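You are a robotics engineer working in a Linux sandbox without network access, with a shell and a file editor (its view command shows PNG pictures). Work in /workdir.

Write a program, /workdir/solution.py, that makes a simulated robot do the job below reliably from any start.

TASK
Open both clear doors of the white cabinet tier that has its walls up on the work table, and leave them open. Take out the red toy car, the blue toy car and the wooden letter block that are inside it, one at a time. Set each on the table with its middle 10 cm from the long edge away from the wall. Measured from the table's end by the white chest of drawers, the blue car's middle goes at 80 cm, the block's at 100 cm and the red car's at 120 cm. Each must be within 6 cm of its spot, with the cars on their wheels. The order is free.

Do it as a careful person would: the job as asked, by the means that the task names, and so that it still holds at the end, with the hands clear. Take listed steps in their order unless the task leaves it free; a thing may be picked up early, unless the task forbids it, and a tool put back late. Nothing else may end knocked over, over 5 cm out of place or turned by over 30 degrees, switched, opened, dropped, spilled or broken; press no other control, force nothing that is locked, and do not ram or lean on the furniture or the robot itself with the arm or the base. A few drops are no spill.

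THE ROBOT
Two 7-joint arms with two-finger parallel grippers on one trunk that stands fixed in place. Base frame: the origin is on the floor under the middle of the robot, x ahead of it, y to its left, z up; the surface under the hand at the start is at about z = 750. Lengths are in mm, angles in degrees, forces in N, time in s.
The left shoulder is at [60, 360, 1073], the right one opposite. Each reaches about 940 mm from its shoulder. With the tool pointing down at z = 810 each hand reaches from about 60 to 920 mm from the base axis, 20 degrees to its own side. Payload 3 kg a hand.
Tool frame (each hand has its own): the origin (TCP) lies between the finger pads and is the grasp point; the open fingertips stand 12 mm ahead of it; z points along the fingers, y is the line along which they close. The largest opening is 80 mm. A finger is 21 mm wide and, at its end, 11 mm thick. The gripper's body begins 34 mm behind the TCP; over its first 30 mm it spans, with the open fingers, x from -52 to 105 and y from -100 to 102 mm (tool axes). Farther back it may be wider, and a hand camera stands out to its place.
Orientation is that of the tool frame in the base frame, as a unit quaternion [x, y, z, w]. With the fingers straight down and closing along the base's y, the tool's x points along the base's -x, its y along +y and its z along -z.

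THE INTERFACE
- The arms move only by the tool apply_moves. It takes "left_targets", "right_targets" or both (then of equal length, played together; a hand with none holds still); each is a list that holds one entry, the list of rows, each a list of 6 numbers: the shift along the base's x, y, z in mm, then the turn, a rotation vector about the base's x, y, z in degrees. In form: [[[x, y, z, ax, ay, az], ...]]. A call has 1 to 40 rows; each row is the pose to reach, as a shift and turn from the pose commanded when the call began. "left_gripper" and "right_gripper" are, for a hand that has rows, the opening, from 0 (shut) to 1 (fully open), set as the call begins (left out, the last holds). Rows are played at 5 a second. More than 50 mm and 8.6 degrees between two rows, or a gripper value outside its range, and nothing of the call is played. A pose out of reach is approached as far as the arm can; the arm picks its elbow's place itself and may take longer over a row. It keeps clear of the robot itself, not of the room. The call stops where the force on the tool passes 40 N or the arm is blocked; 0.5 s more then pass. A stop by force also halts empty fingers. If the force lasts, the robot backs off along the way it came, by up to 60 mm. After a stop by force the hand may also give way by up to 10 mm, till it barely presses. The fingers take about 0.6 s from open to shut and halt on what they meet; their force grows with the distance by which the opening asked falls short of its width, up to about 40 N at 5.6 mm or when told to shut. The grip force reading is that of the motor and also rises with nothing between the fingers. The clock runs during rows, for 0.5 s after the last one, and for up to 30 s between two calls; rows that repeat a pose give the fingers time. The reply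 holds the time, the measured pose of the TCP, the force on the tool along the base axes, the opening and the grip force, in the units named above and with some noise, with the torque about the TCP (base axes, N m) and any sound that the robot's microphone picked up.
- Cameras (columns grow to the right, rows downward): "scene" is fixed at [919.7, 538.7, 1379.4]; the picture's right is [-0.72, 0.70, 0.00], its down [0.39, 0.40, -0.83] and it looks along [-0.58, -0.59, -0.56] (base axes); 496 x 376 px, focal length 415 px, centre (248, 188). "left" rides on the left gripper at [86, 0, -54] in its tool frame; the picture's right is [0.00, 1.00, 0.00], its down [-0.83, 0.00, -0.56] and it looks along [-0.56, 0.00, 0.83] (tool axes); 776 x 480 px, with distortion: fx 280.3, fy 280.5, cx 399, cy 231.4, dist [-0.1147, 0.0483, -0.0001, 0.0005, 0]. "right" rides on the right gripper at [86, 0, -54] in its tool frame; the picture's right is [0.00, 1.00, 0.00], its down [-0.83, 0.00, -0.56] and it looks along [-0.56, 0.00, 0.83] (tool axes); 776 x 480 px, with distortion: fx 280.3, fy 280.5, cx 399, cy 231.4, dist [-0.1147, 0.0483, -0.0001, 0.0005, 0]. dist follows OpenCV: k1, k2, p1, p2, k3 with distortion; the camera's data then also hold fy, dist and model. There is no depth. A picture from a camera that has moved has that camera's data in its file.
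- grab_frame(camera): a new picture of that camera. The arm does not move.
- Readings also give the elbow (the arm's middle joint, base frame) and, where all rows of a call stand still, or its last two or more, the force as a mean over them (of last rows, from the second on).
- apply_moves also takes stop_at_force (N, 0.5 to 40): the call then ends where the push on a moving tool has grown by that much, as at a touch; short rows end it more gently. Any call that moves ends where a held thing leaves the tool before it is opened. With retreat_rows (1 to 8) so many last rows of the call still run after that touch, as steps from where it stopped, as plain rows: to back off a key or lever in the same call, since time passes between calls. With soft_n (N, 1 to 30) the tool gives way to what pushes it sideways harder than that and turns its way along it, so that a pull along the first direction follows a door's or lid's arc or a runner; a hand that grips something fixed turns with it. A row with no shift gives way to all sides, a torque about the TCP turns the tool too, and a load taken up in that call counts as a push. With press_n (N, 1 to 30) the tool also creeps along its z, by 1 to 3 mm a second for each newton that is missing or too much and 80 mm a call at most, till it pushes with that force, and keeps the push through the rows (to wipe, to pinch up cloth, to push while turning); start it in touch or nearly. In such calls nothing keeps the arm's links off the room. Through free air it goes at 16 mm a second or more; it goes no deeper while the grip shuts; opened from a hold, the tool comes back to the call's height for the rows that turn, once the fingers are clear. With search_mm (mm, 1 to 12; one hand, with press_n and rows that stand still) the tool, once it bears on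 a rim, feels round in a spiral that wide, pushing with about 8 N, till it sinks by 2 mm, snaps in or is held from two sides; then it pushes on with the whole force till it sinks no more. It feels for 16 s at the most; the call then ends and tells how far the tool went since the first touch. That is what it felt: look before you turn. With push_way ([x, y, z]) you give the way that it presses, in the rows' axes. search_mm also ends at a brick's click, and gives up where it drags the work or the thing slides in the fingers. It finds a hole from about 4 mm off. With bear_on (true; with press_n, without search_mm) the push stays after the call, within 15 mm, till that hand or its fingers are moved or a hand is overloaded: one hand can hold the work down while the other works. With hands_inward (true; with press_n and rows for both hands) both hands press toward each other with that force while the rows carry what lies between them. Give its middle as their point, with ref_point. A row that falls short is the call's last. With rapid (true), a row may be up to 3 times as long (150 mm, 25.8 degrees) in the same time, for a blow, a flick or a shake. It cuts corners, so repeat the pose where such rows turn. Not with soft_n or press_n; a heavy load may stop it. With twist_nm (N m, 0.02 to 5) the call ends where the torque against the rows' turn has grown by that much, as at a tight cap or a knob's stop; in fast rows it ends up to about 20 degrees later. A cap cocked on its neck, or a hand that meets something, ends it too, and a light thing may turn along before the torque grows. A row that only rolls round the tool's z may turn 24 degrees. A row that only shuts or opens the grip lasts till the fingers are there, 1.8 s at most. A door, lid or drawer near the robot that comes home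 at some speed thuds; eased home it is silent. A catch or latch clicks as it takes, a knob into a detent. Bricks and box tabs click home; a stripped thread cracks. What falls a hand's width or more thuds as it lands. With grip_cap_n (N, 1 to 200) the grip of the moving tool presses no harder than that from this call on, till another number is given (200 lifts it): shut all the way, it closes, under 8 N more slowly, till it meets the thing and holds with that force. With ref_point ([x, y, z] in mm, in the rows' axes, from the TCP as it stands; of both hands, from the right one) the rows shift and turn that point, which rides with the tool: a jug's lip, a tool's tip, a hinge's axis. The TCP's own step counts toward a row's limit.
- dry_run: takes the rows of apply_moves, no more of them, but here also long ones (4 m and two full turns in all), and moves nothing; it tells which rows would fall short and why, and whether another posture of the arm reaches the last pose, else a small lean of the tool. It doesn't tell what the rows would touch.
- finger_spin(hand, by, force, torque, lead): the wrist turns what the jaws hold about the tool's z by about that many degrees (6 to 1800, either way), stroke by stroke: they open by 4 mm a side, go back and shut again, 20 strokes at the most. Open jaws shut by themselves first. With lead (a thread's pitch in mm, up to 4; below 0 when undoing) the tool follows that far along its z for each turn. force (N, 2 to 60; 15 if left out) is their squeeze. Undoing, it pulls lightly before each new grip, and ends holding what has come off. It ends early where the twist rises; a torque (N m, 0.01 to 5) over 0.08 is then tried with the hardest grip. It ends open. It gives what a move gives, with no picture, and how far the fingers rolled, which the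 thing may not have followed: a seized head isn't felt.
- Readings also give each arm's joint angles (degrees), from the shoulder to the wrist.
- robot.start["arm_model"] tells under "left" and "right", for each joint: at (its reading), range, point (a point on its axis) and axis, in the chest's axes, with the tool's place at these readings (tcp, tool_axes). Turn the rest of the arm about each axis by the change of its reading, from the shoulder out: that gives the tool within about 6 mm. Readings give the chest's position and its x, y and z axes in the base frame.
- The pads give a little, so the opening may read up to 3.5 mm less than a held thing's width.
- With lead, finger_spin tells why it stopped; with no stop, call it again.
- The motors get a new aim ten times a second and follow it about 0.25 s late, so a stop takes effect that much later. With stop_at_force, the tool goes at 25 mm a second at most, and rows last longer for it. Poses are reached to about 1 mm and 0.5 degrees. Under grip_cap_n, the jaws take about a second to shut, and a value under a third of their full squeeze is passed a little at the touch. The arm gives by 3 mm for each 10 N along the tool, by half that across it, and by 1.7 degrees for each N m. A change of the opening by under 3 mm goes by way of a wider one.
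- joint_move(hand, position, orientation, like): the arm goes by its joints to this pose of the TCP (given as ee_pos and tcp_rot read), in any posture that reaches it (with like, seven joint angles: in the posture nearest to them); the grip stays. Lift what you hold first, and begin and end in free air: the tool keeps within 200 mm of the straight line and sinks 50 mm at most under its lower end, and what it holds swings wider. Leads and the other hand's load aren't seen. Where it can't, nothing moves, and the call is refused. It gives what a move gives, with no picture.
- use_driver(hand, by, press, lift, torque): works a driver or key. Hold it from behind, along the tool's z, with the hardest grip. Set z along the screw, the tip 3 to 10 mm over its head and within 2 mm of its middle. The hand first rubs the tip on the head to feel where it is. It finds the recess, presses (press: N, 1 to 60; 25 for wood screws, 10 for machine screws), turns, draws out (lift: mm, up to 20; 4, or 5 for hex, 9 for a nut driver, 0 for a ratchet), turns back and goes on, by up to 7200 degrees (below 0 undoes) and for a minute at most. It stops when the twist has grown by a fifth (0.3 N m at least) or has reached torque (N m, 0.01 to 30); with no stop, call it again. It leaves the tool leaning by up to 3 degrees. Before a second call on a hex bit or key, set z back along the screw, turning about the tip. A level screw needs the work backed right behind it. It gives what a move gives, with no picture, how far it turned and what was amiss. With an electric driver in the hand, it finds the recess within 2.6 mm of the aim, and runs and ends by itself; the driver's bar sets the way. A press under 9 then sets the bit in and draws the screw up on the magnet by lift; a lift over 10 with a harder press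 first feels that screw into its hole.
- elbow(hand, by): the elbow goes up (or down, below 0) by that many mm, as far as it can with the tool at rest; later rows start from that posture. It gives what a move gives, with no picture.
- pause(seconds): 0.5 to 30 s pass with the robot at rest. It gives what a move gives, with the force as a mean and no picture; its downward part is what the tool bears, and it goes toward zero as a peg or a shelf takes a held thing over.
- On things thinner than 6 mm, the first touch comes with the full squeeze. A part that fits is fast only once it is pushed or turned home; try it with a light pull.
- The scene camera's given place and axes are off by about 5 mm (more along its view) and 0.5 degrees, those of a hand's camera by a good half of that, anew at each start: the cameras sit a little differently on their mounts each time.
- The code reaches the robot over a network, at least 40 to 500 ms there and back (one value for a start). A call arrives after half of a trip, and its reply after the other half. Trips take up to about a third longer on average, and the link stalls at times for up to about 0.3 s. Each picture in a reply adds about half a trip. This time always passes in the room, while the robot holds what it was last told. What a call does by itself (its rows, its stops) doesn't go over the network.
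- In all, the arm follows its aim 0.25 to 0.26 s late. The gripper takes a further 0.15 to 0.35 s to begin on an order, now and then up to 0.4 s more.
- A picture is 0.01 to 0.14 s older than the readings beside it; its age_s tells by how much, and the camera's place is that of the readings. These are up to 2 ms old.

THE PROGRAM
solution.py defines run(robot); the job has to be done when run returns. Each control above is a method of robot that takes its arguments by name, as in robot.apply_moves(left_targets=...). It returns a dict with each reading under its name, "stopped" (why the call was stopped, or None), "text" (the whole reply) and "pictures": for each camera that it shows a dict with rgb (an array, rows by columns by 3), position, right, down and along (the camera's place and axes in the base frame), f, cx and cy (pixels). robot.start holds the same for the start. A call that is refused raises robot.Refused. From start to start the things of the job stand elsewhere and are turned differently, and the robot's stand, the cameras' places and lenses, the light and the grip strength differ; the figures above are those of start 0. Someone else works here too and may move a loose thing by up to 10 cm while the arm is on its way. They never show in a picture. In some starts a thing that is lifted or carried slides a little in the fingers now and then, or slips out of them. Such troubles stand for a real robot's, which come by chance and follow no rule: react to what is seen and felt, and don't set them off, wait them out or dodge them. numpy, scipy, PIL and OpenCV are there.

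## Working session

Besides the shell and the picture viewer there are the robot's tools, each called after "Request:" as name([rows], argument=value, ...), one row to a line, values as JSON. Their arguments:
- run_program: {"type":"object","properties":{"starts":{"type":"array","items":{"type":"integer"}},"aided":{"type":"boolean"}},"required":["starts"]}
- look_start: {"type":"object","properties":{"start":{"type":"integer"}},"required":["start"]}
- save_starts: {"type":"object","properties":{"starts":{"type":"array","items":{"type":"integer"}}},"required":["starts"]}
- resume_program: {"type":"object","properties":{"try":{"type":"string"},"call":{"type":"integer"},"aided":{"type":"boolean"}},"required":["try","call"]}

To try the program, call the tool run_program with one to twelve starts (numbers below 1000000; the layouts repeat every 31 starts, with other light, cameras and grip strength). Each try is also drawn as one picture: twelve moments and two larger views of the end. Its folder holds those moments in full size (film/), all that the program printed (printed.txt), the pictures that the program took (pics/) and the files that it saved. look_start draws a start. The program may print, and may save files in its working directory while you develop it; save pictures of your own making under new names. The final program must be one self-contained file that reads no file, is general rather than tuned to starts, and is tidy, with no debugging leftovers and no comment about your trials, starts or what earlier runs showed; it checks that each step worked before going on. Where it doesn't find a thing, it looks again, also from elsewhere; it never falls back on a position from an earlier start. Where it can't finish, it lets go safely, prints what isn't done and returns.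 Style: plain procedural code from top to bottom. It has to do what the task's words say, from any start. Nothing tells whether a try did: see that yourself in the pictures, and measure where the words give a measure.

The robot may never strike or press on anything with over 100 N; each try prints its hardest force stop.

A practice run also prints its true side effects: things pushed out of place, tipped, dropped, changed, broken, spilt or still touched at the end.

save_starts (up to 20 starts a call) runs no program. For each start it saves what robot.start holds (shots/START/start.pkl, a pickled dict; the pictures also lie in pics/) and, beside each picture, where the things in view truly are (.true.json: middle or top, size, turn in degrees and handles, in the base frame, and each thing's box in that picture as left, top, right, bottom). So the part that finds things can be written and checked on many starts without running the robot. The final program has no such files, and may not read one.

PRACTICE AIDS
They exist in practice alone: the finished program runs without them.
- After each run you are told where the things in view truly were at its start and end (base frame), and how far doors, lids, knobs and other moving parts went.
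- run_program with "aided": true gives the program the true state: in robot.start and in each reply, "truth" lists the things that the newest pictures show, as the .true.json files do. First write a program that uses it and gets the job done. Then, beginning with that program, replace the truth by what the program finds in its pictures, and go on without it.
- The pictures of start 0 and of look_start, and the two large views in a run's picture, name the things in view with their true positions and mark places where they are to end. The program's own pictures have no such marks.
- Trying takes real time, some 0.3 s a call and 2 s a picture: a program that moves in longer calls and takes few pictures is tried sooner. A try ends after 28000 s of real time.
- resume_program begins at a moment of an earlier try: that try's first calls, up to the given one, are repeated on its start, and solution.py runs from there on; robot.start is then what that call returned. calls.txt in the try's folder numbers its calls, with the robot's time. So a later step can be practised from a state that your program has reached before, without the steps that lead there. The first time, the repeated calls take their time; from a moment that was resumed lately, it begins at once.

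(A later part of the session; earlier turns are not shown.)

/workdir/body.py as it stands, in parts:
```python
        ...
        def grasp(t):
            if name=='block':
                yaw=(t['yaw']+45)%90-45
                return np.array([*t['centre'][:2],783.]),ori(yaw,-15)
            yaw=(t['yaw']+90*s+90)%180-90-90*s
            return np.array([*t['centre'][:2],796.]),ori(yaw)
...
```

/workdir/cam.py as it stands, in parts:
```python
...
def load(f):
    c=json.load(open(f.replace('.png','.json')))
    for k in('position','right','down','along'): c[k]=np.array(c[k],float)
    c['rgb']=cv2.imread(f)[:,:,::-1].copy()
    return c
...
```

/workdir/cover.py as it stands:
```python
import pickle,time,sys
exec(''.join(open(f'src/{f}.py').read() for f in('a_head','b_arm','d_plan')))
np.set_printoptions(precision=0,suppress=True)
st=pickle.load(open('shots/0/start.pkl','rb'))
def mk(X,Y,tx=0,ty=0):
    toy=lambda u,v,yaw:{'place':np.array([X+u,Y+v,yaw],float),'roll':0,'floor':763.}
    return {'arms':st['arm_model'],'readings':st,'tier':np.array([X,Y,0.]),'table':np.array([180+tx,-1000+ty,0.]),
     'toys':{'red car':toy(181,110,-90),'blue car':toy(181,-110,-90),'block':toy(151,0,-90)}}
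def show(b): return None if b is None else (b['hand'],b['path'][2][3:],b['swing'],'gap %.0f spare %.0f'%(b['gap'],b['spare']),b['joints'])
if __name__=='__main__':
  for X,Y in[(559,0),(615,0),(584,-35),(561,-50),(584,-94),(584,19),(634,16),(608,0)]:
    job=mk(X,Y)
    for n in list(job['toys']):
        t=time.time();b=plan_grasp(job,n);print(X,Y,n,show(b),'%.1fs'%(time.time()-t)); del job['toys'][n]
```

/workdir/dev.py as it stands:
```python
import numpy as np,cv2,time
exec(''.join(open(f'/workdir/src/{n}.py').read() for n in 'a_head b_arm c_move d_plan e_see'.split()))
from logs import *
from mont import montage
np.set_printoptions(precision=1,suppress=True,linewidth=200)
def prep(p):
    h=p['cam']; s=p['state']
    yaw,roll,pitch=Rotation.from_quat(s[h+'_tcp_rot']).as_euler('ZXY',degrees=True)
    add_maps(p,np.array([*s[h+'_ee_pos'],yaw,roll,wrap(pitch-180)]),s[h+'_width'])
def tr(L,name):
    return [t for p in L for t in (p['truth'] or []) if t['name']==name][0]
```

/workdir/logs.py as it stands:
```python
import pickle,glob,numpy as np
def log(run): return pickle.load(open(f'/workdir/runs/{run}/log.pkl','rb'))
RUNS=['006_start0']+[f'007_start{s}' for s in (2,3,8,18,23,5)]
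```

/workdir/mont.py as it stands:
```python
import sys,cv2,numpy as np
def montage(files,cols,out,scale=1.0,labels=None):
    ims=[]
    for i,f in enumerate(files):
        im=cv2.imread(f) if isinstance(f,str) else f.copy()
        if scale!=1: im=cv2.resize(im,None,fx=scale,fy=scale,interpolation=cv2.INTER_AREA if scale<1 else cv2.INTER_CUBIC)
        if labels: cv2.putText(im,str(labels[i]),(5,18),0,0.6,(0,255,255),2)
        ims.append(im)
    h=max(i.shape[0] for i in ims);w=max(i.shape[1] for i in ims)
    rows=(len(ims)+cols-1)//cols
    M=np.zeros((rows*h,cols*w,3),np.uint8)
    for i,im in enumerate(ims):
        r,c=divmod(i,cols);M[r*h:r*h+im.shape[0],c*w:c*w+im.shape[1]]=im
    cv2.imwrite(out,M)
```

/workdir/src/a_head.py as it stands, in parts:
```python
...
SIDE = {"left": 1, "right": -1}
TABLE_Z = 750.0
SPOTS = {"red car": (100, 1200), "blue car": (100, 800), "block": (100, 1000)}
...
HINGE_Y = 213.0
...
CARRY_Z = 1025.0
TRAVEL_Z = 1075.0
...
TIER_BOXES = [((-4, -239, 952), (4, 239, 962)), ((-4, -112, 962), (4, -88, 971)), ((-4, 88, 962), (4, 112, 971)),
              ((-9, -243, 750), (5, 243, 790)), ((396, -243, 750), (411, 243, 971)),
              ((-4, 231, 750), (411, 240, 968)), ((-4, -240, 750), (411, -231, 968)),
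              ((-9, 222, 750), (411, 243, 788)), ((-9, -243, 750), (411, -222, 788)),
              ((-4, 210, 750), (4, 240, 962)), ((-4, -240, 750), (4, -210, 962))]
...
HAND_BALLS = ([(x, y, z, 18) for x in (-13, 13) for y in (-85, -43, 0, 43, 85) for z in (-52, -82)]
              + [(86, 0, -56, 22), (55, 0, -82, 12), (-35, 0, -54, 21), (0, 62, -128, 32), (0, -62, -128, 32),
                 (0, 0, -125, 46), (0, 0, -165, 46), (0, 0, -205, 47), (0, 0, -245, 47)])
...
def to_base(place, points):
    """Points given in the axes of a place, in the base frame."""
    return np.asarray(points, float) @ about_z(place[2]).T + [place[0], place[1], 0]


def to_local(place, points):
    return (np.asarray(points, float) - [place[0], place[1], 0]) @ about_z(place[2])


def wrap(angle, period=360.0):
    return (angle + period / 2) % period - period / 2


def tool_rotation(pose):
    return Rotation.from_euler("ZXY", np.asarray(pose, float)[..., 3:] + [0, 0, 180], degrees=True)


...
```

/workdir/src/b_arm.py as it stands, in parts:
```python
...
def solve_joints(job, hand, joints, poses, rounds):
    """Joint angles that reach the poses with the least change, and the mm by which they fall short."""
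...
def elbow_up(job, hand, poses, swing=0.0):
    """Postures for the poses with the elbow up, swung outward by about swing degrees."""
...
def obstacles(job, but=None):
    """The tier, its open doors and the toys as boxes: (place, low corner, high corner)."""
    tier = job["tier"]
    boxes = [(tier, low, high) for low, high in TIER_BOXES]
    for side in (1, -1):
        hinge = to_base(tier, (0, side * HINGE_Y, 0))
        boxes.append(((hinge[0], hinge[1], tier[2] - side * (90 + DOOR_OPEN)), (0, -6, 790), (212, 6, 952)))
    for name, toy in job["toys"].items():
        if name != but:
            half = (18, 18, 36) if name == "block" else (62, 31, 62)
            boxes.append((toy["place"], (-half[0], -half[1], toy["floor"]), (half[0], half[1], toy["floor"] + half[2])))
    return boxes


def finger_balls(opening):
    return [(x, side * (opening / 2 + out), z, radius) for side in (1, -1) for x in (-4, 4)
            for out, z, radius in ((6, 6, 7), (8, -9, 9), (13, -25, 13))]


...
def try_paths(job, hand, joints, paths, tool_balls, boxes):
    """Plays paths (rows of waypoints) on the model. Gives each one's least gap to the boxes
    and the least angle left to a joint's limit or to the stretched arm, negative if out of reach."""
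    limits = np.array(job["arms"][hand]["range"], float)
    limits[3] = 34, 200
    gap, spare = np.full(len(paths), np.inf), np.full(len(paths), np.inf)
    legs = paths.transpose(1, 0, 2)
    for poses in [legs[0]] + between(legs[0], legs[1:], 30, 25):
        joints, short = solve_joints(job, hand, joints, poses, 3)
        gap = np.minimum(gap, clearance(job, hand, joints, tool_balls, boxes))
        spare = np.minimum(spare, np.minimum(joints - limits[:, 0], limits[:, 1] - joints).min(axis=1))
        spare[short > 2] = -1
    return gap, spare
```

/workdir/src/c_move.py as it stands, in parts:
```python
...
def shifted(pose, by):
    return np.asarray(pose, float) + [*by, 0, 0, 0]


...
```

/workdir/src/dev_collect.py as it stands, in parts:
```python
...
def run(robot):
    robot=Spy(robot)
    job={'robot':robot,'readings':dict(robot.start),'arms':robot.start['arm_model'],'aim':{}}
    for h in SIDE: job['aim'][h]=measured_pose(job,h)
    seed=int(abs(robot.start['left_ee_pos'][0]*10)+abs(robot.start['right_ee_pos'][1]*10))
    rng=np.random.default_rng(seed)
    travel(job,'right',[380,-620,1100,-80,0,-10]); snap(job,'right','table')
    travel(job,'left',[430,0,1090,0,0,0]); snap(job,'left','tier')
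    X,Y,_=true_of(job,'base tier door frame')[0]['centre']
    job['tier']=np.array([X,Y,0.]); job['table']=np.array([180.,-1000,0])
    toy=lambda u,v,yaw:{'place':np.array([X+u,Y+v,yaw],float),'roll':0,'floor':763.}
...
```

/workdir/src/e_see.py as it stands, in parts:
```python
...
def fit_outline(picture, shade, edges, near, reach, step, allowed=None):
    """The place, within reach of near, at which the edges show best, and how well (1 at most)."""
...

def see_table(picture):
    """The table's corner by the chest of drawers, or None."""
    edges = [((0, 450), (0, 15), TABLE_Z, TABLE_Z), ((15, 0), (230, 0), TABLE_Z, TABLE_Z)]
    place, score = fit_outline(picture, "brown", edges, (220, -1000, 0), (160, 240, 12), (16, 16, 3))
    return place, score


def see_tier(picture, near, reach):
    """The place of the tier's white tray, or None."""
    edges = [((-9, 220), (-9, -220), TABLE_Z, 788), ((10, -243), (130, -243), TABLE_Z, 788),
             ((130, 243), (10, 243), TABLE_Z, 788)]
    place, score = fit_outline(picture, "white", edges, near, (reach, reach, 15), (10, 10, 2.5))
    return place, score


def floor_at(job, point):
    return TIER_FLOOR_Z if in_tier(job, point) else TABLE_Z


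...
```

View /workdir/view/a.png

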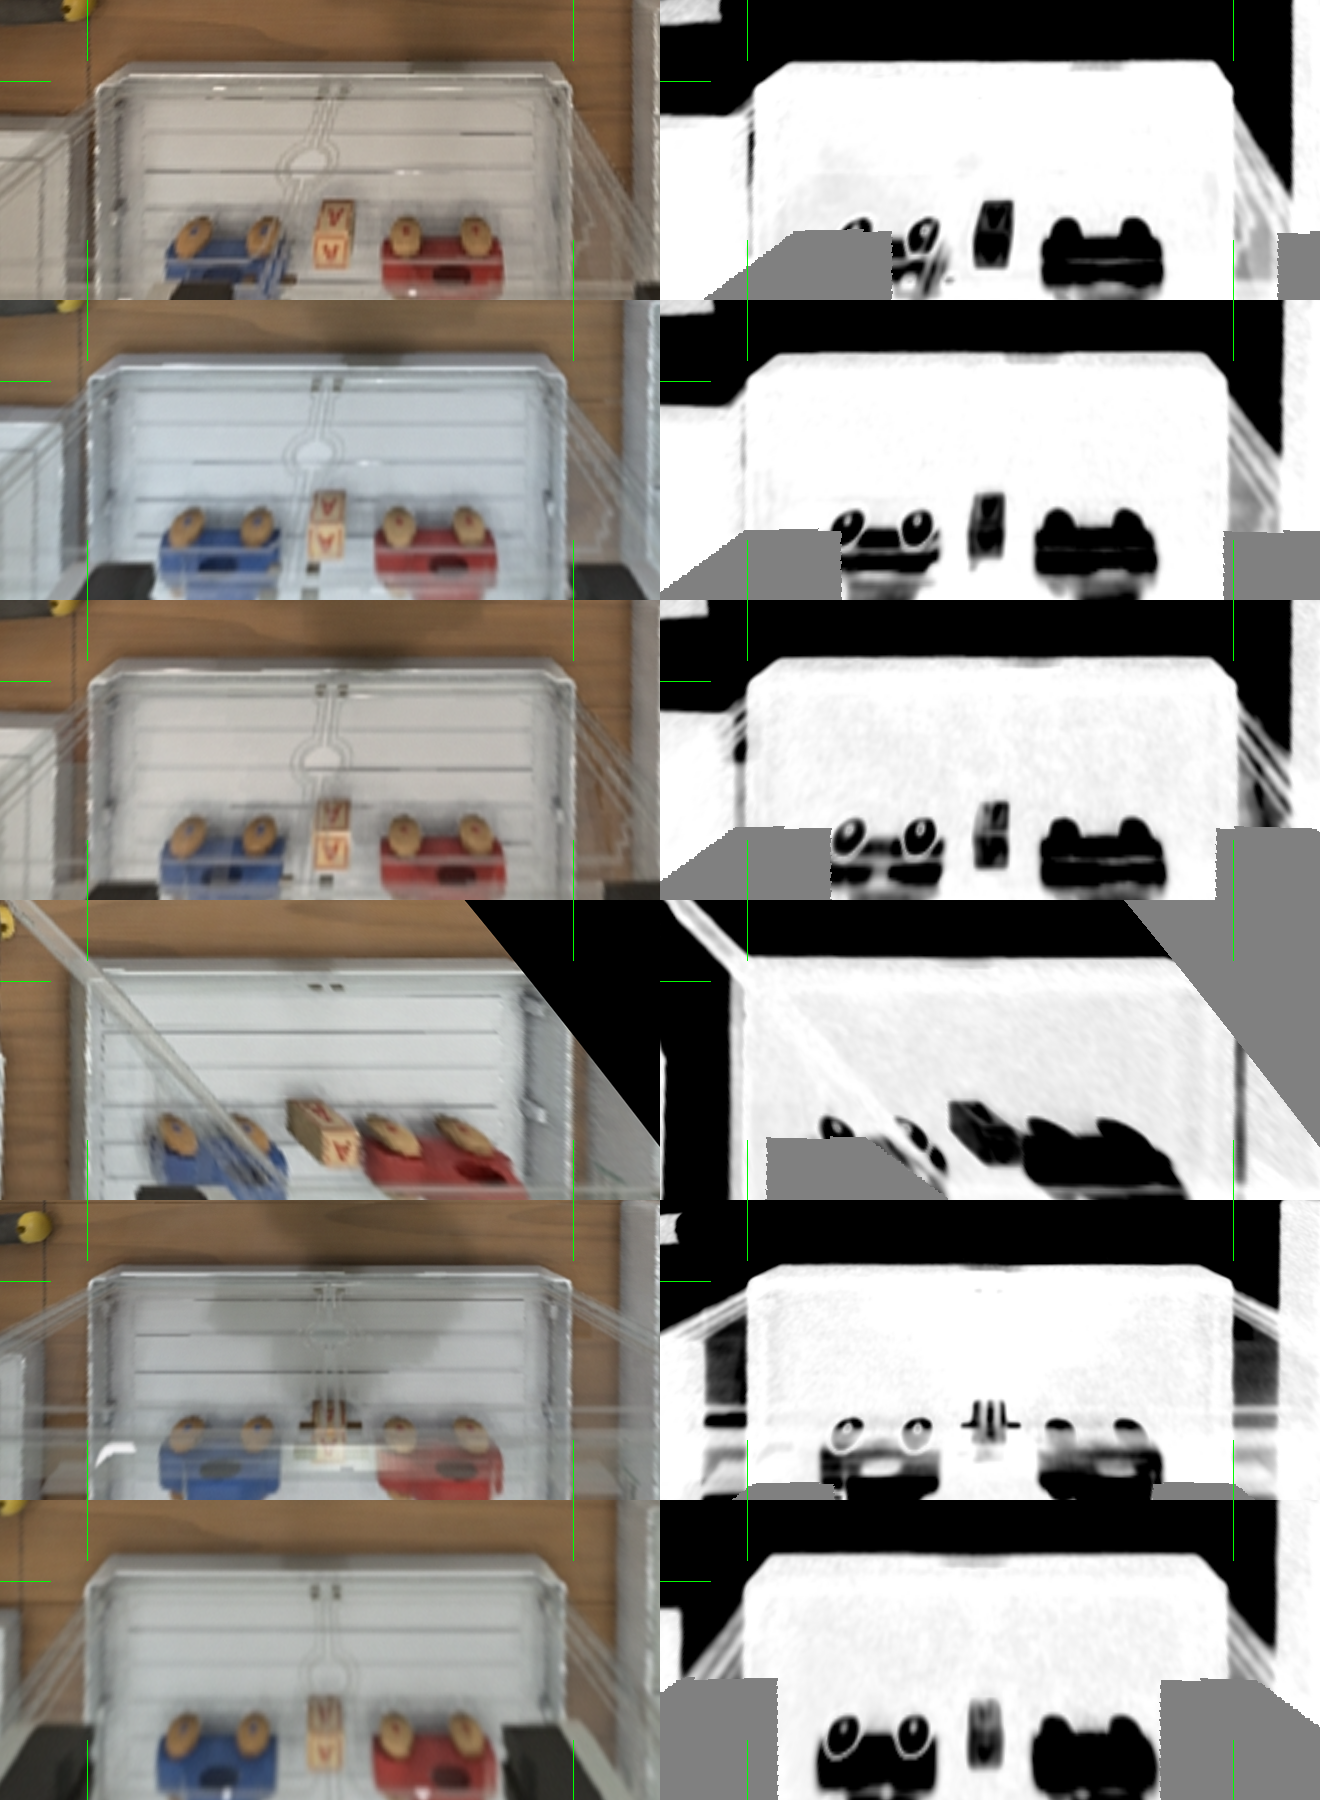

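```bash
cd /workdir && python - <<'E'
import pickle
d=pickle.load(open('shots/0/start.pkl','rb')); print(d['arm_model']['left']['range'])
p='/workdir/src/e_see.py'; s=open(p).read()
a=s.index('def see_table'); b=s.index('def floor_at')
s=s[:a]+'''def see_table(picture):
    """The table's front corner by the chest of drawers, or None."""
    edges = [((0, 450), (0, 15), TABLE_Z, TABLE_Z), ((15, 0), (230, 0), TABLE_Z, TABLE_Z)]
    place, match = fit_outline(picture, "brown", edges, (220, -1000, 0), (160, 240, 12), (16, 16, 3))
    return place if match > 0.35 else None


def see_tier(picture, near, reach):
    """The place of the tier, from the front of its white tray, or None."""
    edges = [((-9, 220), (-9, 0), TABLE_Z, 788), ((-9, 0), (-9, -220), TABLE_Z, 788),
             ((-5, -243), (15, -243), TABLE_Z, 788), ((15, 243), (-5, 243), TABLE_Z, 788)]
    place, match = fit_outline(picture, "white", edges, (near[0], near[1], 0), (reach, reach, 20), (10, 10, 2.5))
    print(match)
    return place if match > 0.1 else None


'''+s[b:]
open(p,'w').write(s)
E
cat > t1.py <<'E'
from dev import *
for r in RUNS:
    L=log(r); top=tr(L,'work table front strip')['top']; fr=tr(L,'base tier door frame')['centre']
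    for i,p in enumerate(L):
        prep(p); t=time.time()
        if p['tag'] in('tier','tier2','survey','open'):
            pl=see_tier(p,(600,0,0),200); print(r,i,p['tag'],pl-[fr[0],fr[1],0] if pl is not None else None,round(time.time()-t,2))
E
python t1.py | paste - -; sed -i '/print(match)/d; s/match > 0.1 else/match > 0.4 else/' src/e_see.py
```

```text
[[-164.0, 164.0], [-99.0, 99.0], [-164.0, 164.0], [6.0, 174.0], [-164.0, 164.0], [-33.0, 179.0], [-209.0, 119.0]]
0.7047312631056859	006_start0 1 tier [-4.9  0.3 -0.2] 0.59
0.6325198008463933	006_start0 2 tier2 [-4.   0.  -0.2] 0.71
0.23437743133459335	006_start0 4 open [-1.5  9.4  2.8] 0.75
0.22532811317688378	006_start0 6 open [231.7  -0.4  -7.7] 0.64
0.7583088792287387	007_start2 1 tier [-6.2  1.2 -0.5] 0.55
0.7325979058559124	007_start2 13 survey [-5.8  1.2 -0.4] 0.53
0.7469600301522474	007_start3 1 tier [-3.4  1.2  0. ] 0.5
0.6927992169673627	007_start3 11 survey [-2.3  1.2  0.1] 0.55
0.7974758382026965	007_start8 1 tier [ 2.6 -0.9  0.2] 0.47
0.8144375970730415	007_start8 11 survey [-0.2 -4.6 -0.2] 0.55
0.6616218333060925	007_start18 1 tier [3.5 2.8 0. ] 0.64
0.7163715669741998	007_start18 11 survey [-2.8 -1.   0.3] 0.75
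0.8319596547346849	007_start23 1 tier [ 1.  -4.8  0. ] 0.6
0.7777919035691481	007_start23 11 survey [ 1.  -4.8 -0.2] 0.52
0.61360437640777	007_start5 1 tier [-7.  -3.  -0.1] 0.47
0.7141510312373822	007_start5 11 survey [-7.1 -4.2  0.2] 0.54
```

```bash
cd /workdir && cat > src/d_plan.py <<'E'
# ---------------------------------------------------------------- planning

def in_tier(job, points):
    local = to_local(job["tier"], points)
    return (local[..., 0] > 0) & (local[..., 0] < 402) & (np.abs(local[..., 1]) < 235)


def spot_of(job, name):
    return to_base(job["table"], (*SPOTS[name], TABLE_Z))


def on_side(toy):
    return toy["roll"] % 180 != 0


def grip_width(name, toy):
    return 36.0 if name == "block" else 52.0 if on_side(toy) else 38.0


def toy_roll(toy, yaw):
    """The toy's roll as a hand with this yaw counts it."""
    return toy["roll"] if abs(wrap(yaw - toy["place"][2])) < 90 else -toy["roll"]


def backed_off(pose, by):
    return shifted(pose, -by * tool_rotation(pose).as_matrix()[:, 2])


def grasp_pose(name, toy, yaw, lean, pitch):
    """The pose that closes on the toy's middle; lean is the roll beyond the one that fits its faces."""
    roll = wrap(toy_roll(toy, yaw), 90) + lean
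    least, top, half = (21, 36, 18) if name == "block" else (36, 58, 28) if on_side(toy) else (33, 62, 28)
    slant = np.arccos(np.cos(np.radians(lean)) * np.cos(np.radians(pitch)))
    under_palm = top + half * np.tan(slant) - 32 / np.cos(slant)
    over_floor = 16 + np.sin(np.radians(np.abs([roll, pitch]))) @ (50, 10)
    middle = to_base(toy["place"], (0, -8.5 * np.sin(np.radians(toy["roll"])), 0))
    return np.array([middle[0], middle[1], toy["floor"] + max(least, under_palm, over_floor), yaw, roll, pitch])


def way_in(job, grasp):
    """Four poses: high enough to travel, hovering over the walls, just above the toy, and round it."""
    above = backed_off(grasp, 65)
    depth, across, _ = to_local(job["tier"], above[:3])
    if in_tier(job, grasp[:3]):
        depth, across = np.clip(depth, 135, 160), np.clip(across, -110, 110)
    elif abs(across) < HINGE_Y - depth:
        depth = min(depth, -130)
    ready, hover = to_base(job["tier"], [(min(depth, 50), across, TRAVEL_Z), (depth, across, CARRY_Z)])
    return np.array([[*ready, *grasp[3:]], [*hover, *grasp[3:]], above, grasp])


def way_out(job, hover, release, depth, lift):
    """Five poses: hovering, clear of the tier, low over the table, over the place, and on it."""
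    over = shifted(release, (0, 0, lift))
    hover_depth, across, _ = to_local(job["tier"], hover[:3])
    clear = np.array([*to_base(job["tier"], (min(depth, hover_depth), across, CARRY_Z)), *hover[3:]])
    low = (2 * clear + over) / 3
    low[2], low[3:] = over[2], over[3:]
    return np.array([hover, clear, low, over, release])


def plan_release(job, name, hand, joints, hover, grasp):
    """The best way from the hover to the toy's spot, or None. A car that isn't on its wheels goes
    to free table instead, where it is let go rolled so far that it tips on toward its wheels."""
    toy = job["toys"][name]
    roll = toy_roll(toy, grasp[3])
    if roll == 0:
        places, rolls = [spot_of(job, name)], [0]
    else:
        places = to_base(job["tier"], list(itertools.product((-150, -210), (-120, 0, 120), [TABLE_Z])))
        rolls = [-57 * np.sign(roll)] if on_side(toy) else [45, -45]
    yaws = [yaw for yaw in job["table"][2] + np.arange(-270, 271, 90) if abs(yaw - grasp[3]) < 190]
    balls = np.array(HAND_BALLS, float)
    paths, costs = [], []
    for place, yaw, new_roll, depth, lift in itertools.product(places, yaws, rolls, (-130, -200), (35, 90)):
        release = np.array([*place, yaw, new_roll, grasp[5]])
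        release[2] += max(grasp[2] - toy["floor"], 7 - np.min(tool_rotation(release).apply(balls[:, :3])[:, 2] - balls[:, 3]))
        paths.append(way_out(job, hover, release, depth, lift))
        rolls_off = name != "block" and roll == 0 and abs(wrap(yaw - job["table"][2], 180)) < 45
        costs.append(0.02 * abs(yaw - grasp[3]) + 0.05 * lift - 0.01 * depth + 8 * rolls_off)
    held = [(0, 0, 0, 26)] if name == "block" else [(x, 0, 0, 34) for x in (-40, 0, 40)]
    gap, spare = try_paths(job, hand, np.tile(joints, (len(paths), 1)), np.array(paths), HAND_BALLS + held, obstacles(job, but=name))[:2]
    merit = np.where((gap > 3) & (spare > 2), np.minimum(gap, 30) + 0.4 * np.minimum(spare, 20) - costs, -np.inf)
    return paths[merit.argmax()] if np.isfinite(merit.max()) else None


def grasp_options(job, name, leans, pitches, skews):
    """Every way in that reaches the toy with these angles and touches nothing, with its merit."""
    toy = job["toys"][name]
    opening = min(80.0, grip_width(name, toy) + 32)
    period = 90 if name == "block" else 180
    options = []
    for hand, side in SIDE.items():
        yaws = [yaw for yaw in wrap(toy["place"][2], period) + np.arange(-360, 361, period) if -230 < side * yaw < 125]
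        choices = np.array(list(itertools.product(yaws, skews, leans, pitches, (0, 50, -50))), float)
        paths = np.array([way_in(job, grasp_pose(name, toy, yaw + skew, lean, pitch)) for yaw, skew, lean, pitch, _ in choices])
        joints = elbow_up(job, hand, paths[:, 0], choices[:, 4])
        gap, spare, _ = try_paths(job, hand, joints, paths, HAND_BALLS + finger_balls(opening), obstacles(job, but=name))
        merit = (np.minimum(gap, 22) + 0.4 * np.minimum(spare, 15) + (side * spot_of(job, name)[1] > 0)
                 - np.abs(choices) @ [0.005, 0.4, 0.5, 0.12, 0.02])
        options += [{"hand": hand, "joints": joints[i], "in": paths[i], "opening": opening, "gap": gap[i], "merit": merit[i]}
                    for i in np.flatnonzero((gap > 2) & (spare > 2))]
    return options


def plan_fetch(job, name):
    """The hand, posture, way in and way out that keep clearest with the least lean, or None."""
    most = 40 if name == "block" else 20
    options = []
    for leans, pitches, skews in (((0,), range(-most, most + 1, 10), (0,)),
                                  ((-30, -20, -10, 10, 20, 30), range(-most, most + 1, 10), (0,)),
                                  (range(-39, 40, 13), range(-45, 46, 15), (-18, 18))):
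        options += grasp_options(job, name, leans, pitches, skews)
        if any(option["gap"] > 9 for option in options):
            break
    for plan in sorted(options, key=lambda option: -option["merit"])[:12]:
        hand, (_, hover, _, grasp) = plan["hand"], plan["in"]
        joints = solve_joints(job, hand, plan["joints"][None], hover[None], 5)[0][0]
        plan["out"] = plan_release(job, name, hand, joints, hover, grasp)
        if plan["out"] is not None:
            return plan
    return None


E
python - <<'E'
p='/workdir/src/b_arm.py'; s=open(p).read()
s=s.replace('''        spare[short > 2] = -1
    return gap, spare
''','''        spare[short > 2] = -1
    return gap, spare, joints
''')
s=s.replace('''    boxes = [(tier, low, high) for low, high in TIER_BOXES]
''','''    boxes = [(tier, low, high) for low, high in TIER_BOXES]
''')
open(p,'w').write(s)
E
cat cover2.py
```

```text
from cover import *
rng=np.random.default_rng(0)
mode=sys.argv[1]
L=[(559,0),(615,0),(584,-35),(561,-50),(584,-94),(584,19),(634,16),(608,0),(584,-40),(584,-40)]
def overlap(job,n):
    t=job['toys'][n]; h=(18,18) if n=='block' else (62,31)
    pts=to_base(t['place'],[(a*h[0],b*h[1],795 if n=='block' else 780) for a in np.linspace(-1,1,7) for b in(-1,0,1)]+[(a*h[0],b*h[1],780) for a in(-1,1) for b in(-1,1)])
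    for pl,lo,hi in obstacles(job,n):
        l=to_local(pl,pts)
        if (np.linalg.norm(l-np.clip(l,lo,hi),axis=1)<2).any(): return True
    return False
res=[]
for i in range(int(sys.argv[2])):
    X,Y=L[rng.integers(len(L))]; n=['red car','blue car','block'][i%3]
    job=mk(X,Y)
    if n=='block': del job['toys']['red car'],job['toys']['blue car']
    if n=='blue car': del job['toys']['red car']
    t=job['toys'][n]; p0=t['place'].copy()
    while True:
        if mode=='move':
            a=rng.uniform(0,6.28);r=rng.uniform(50,100); t['place']=p0+[r*np.cos(a),r*np.sin(a),rng.uniform(-25,25)]
        else:
            t['place']=np.array([X+rng.uniform(20,380),Y+rng.uniform(-200,200),rng.uniform(-180,180)]); t['roll']=0 if n=='block' else rng.choice([0,90,-90])
        if not overlap(job,n): break
    b=plan_grasp(job,n); res.append(b is not None)
    if b is None or b['gap']<7 or b['path'][2][4]!=0: print(X,Y,n,t['place']-[X,Y,0],t['roll'],show(b) and show(b)[:4])
print(np.mean(res))
```

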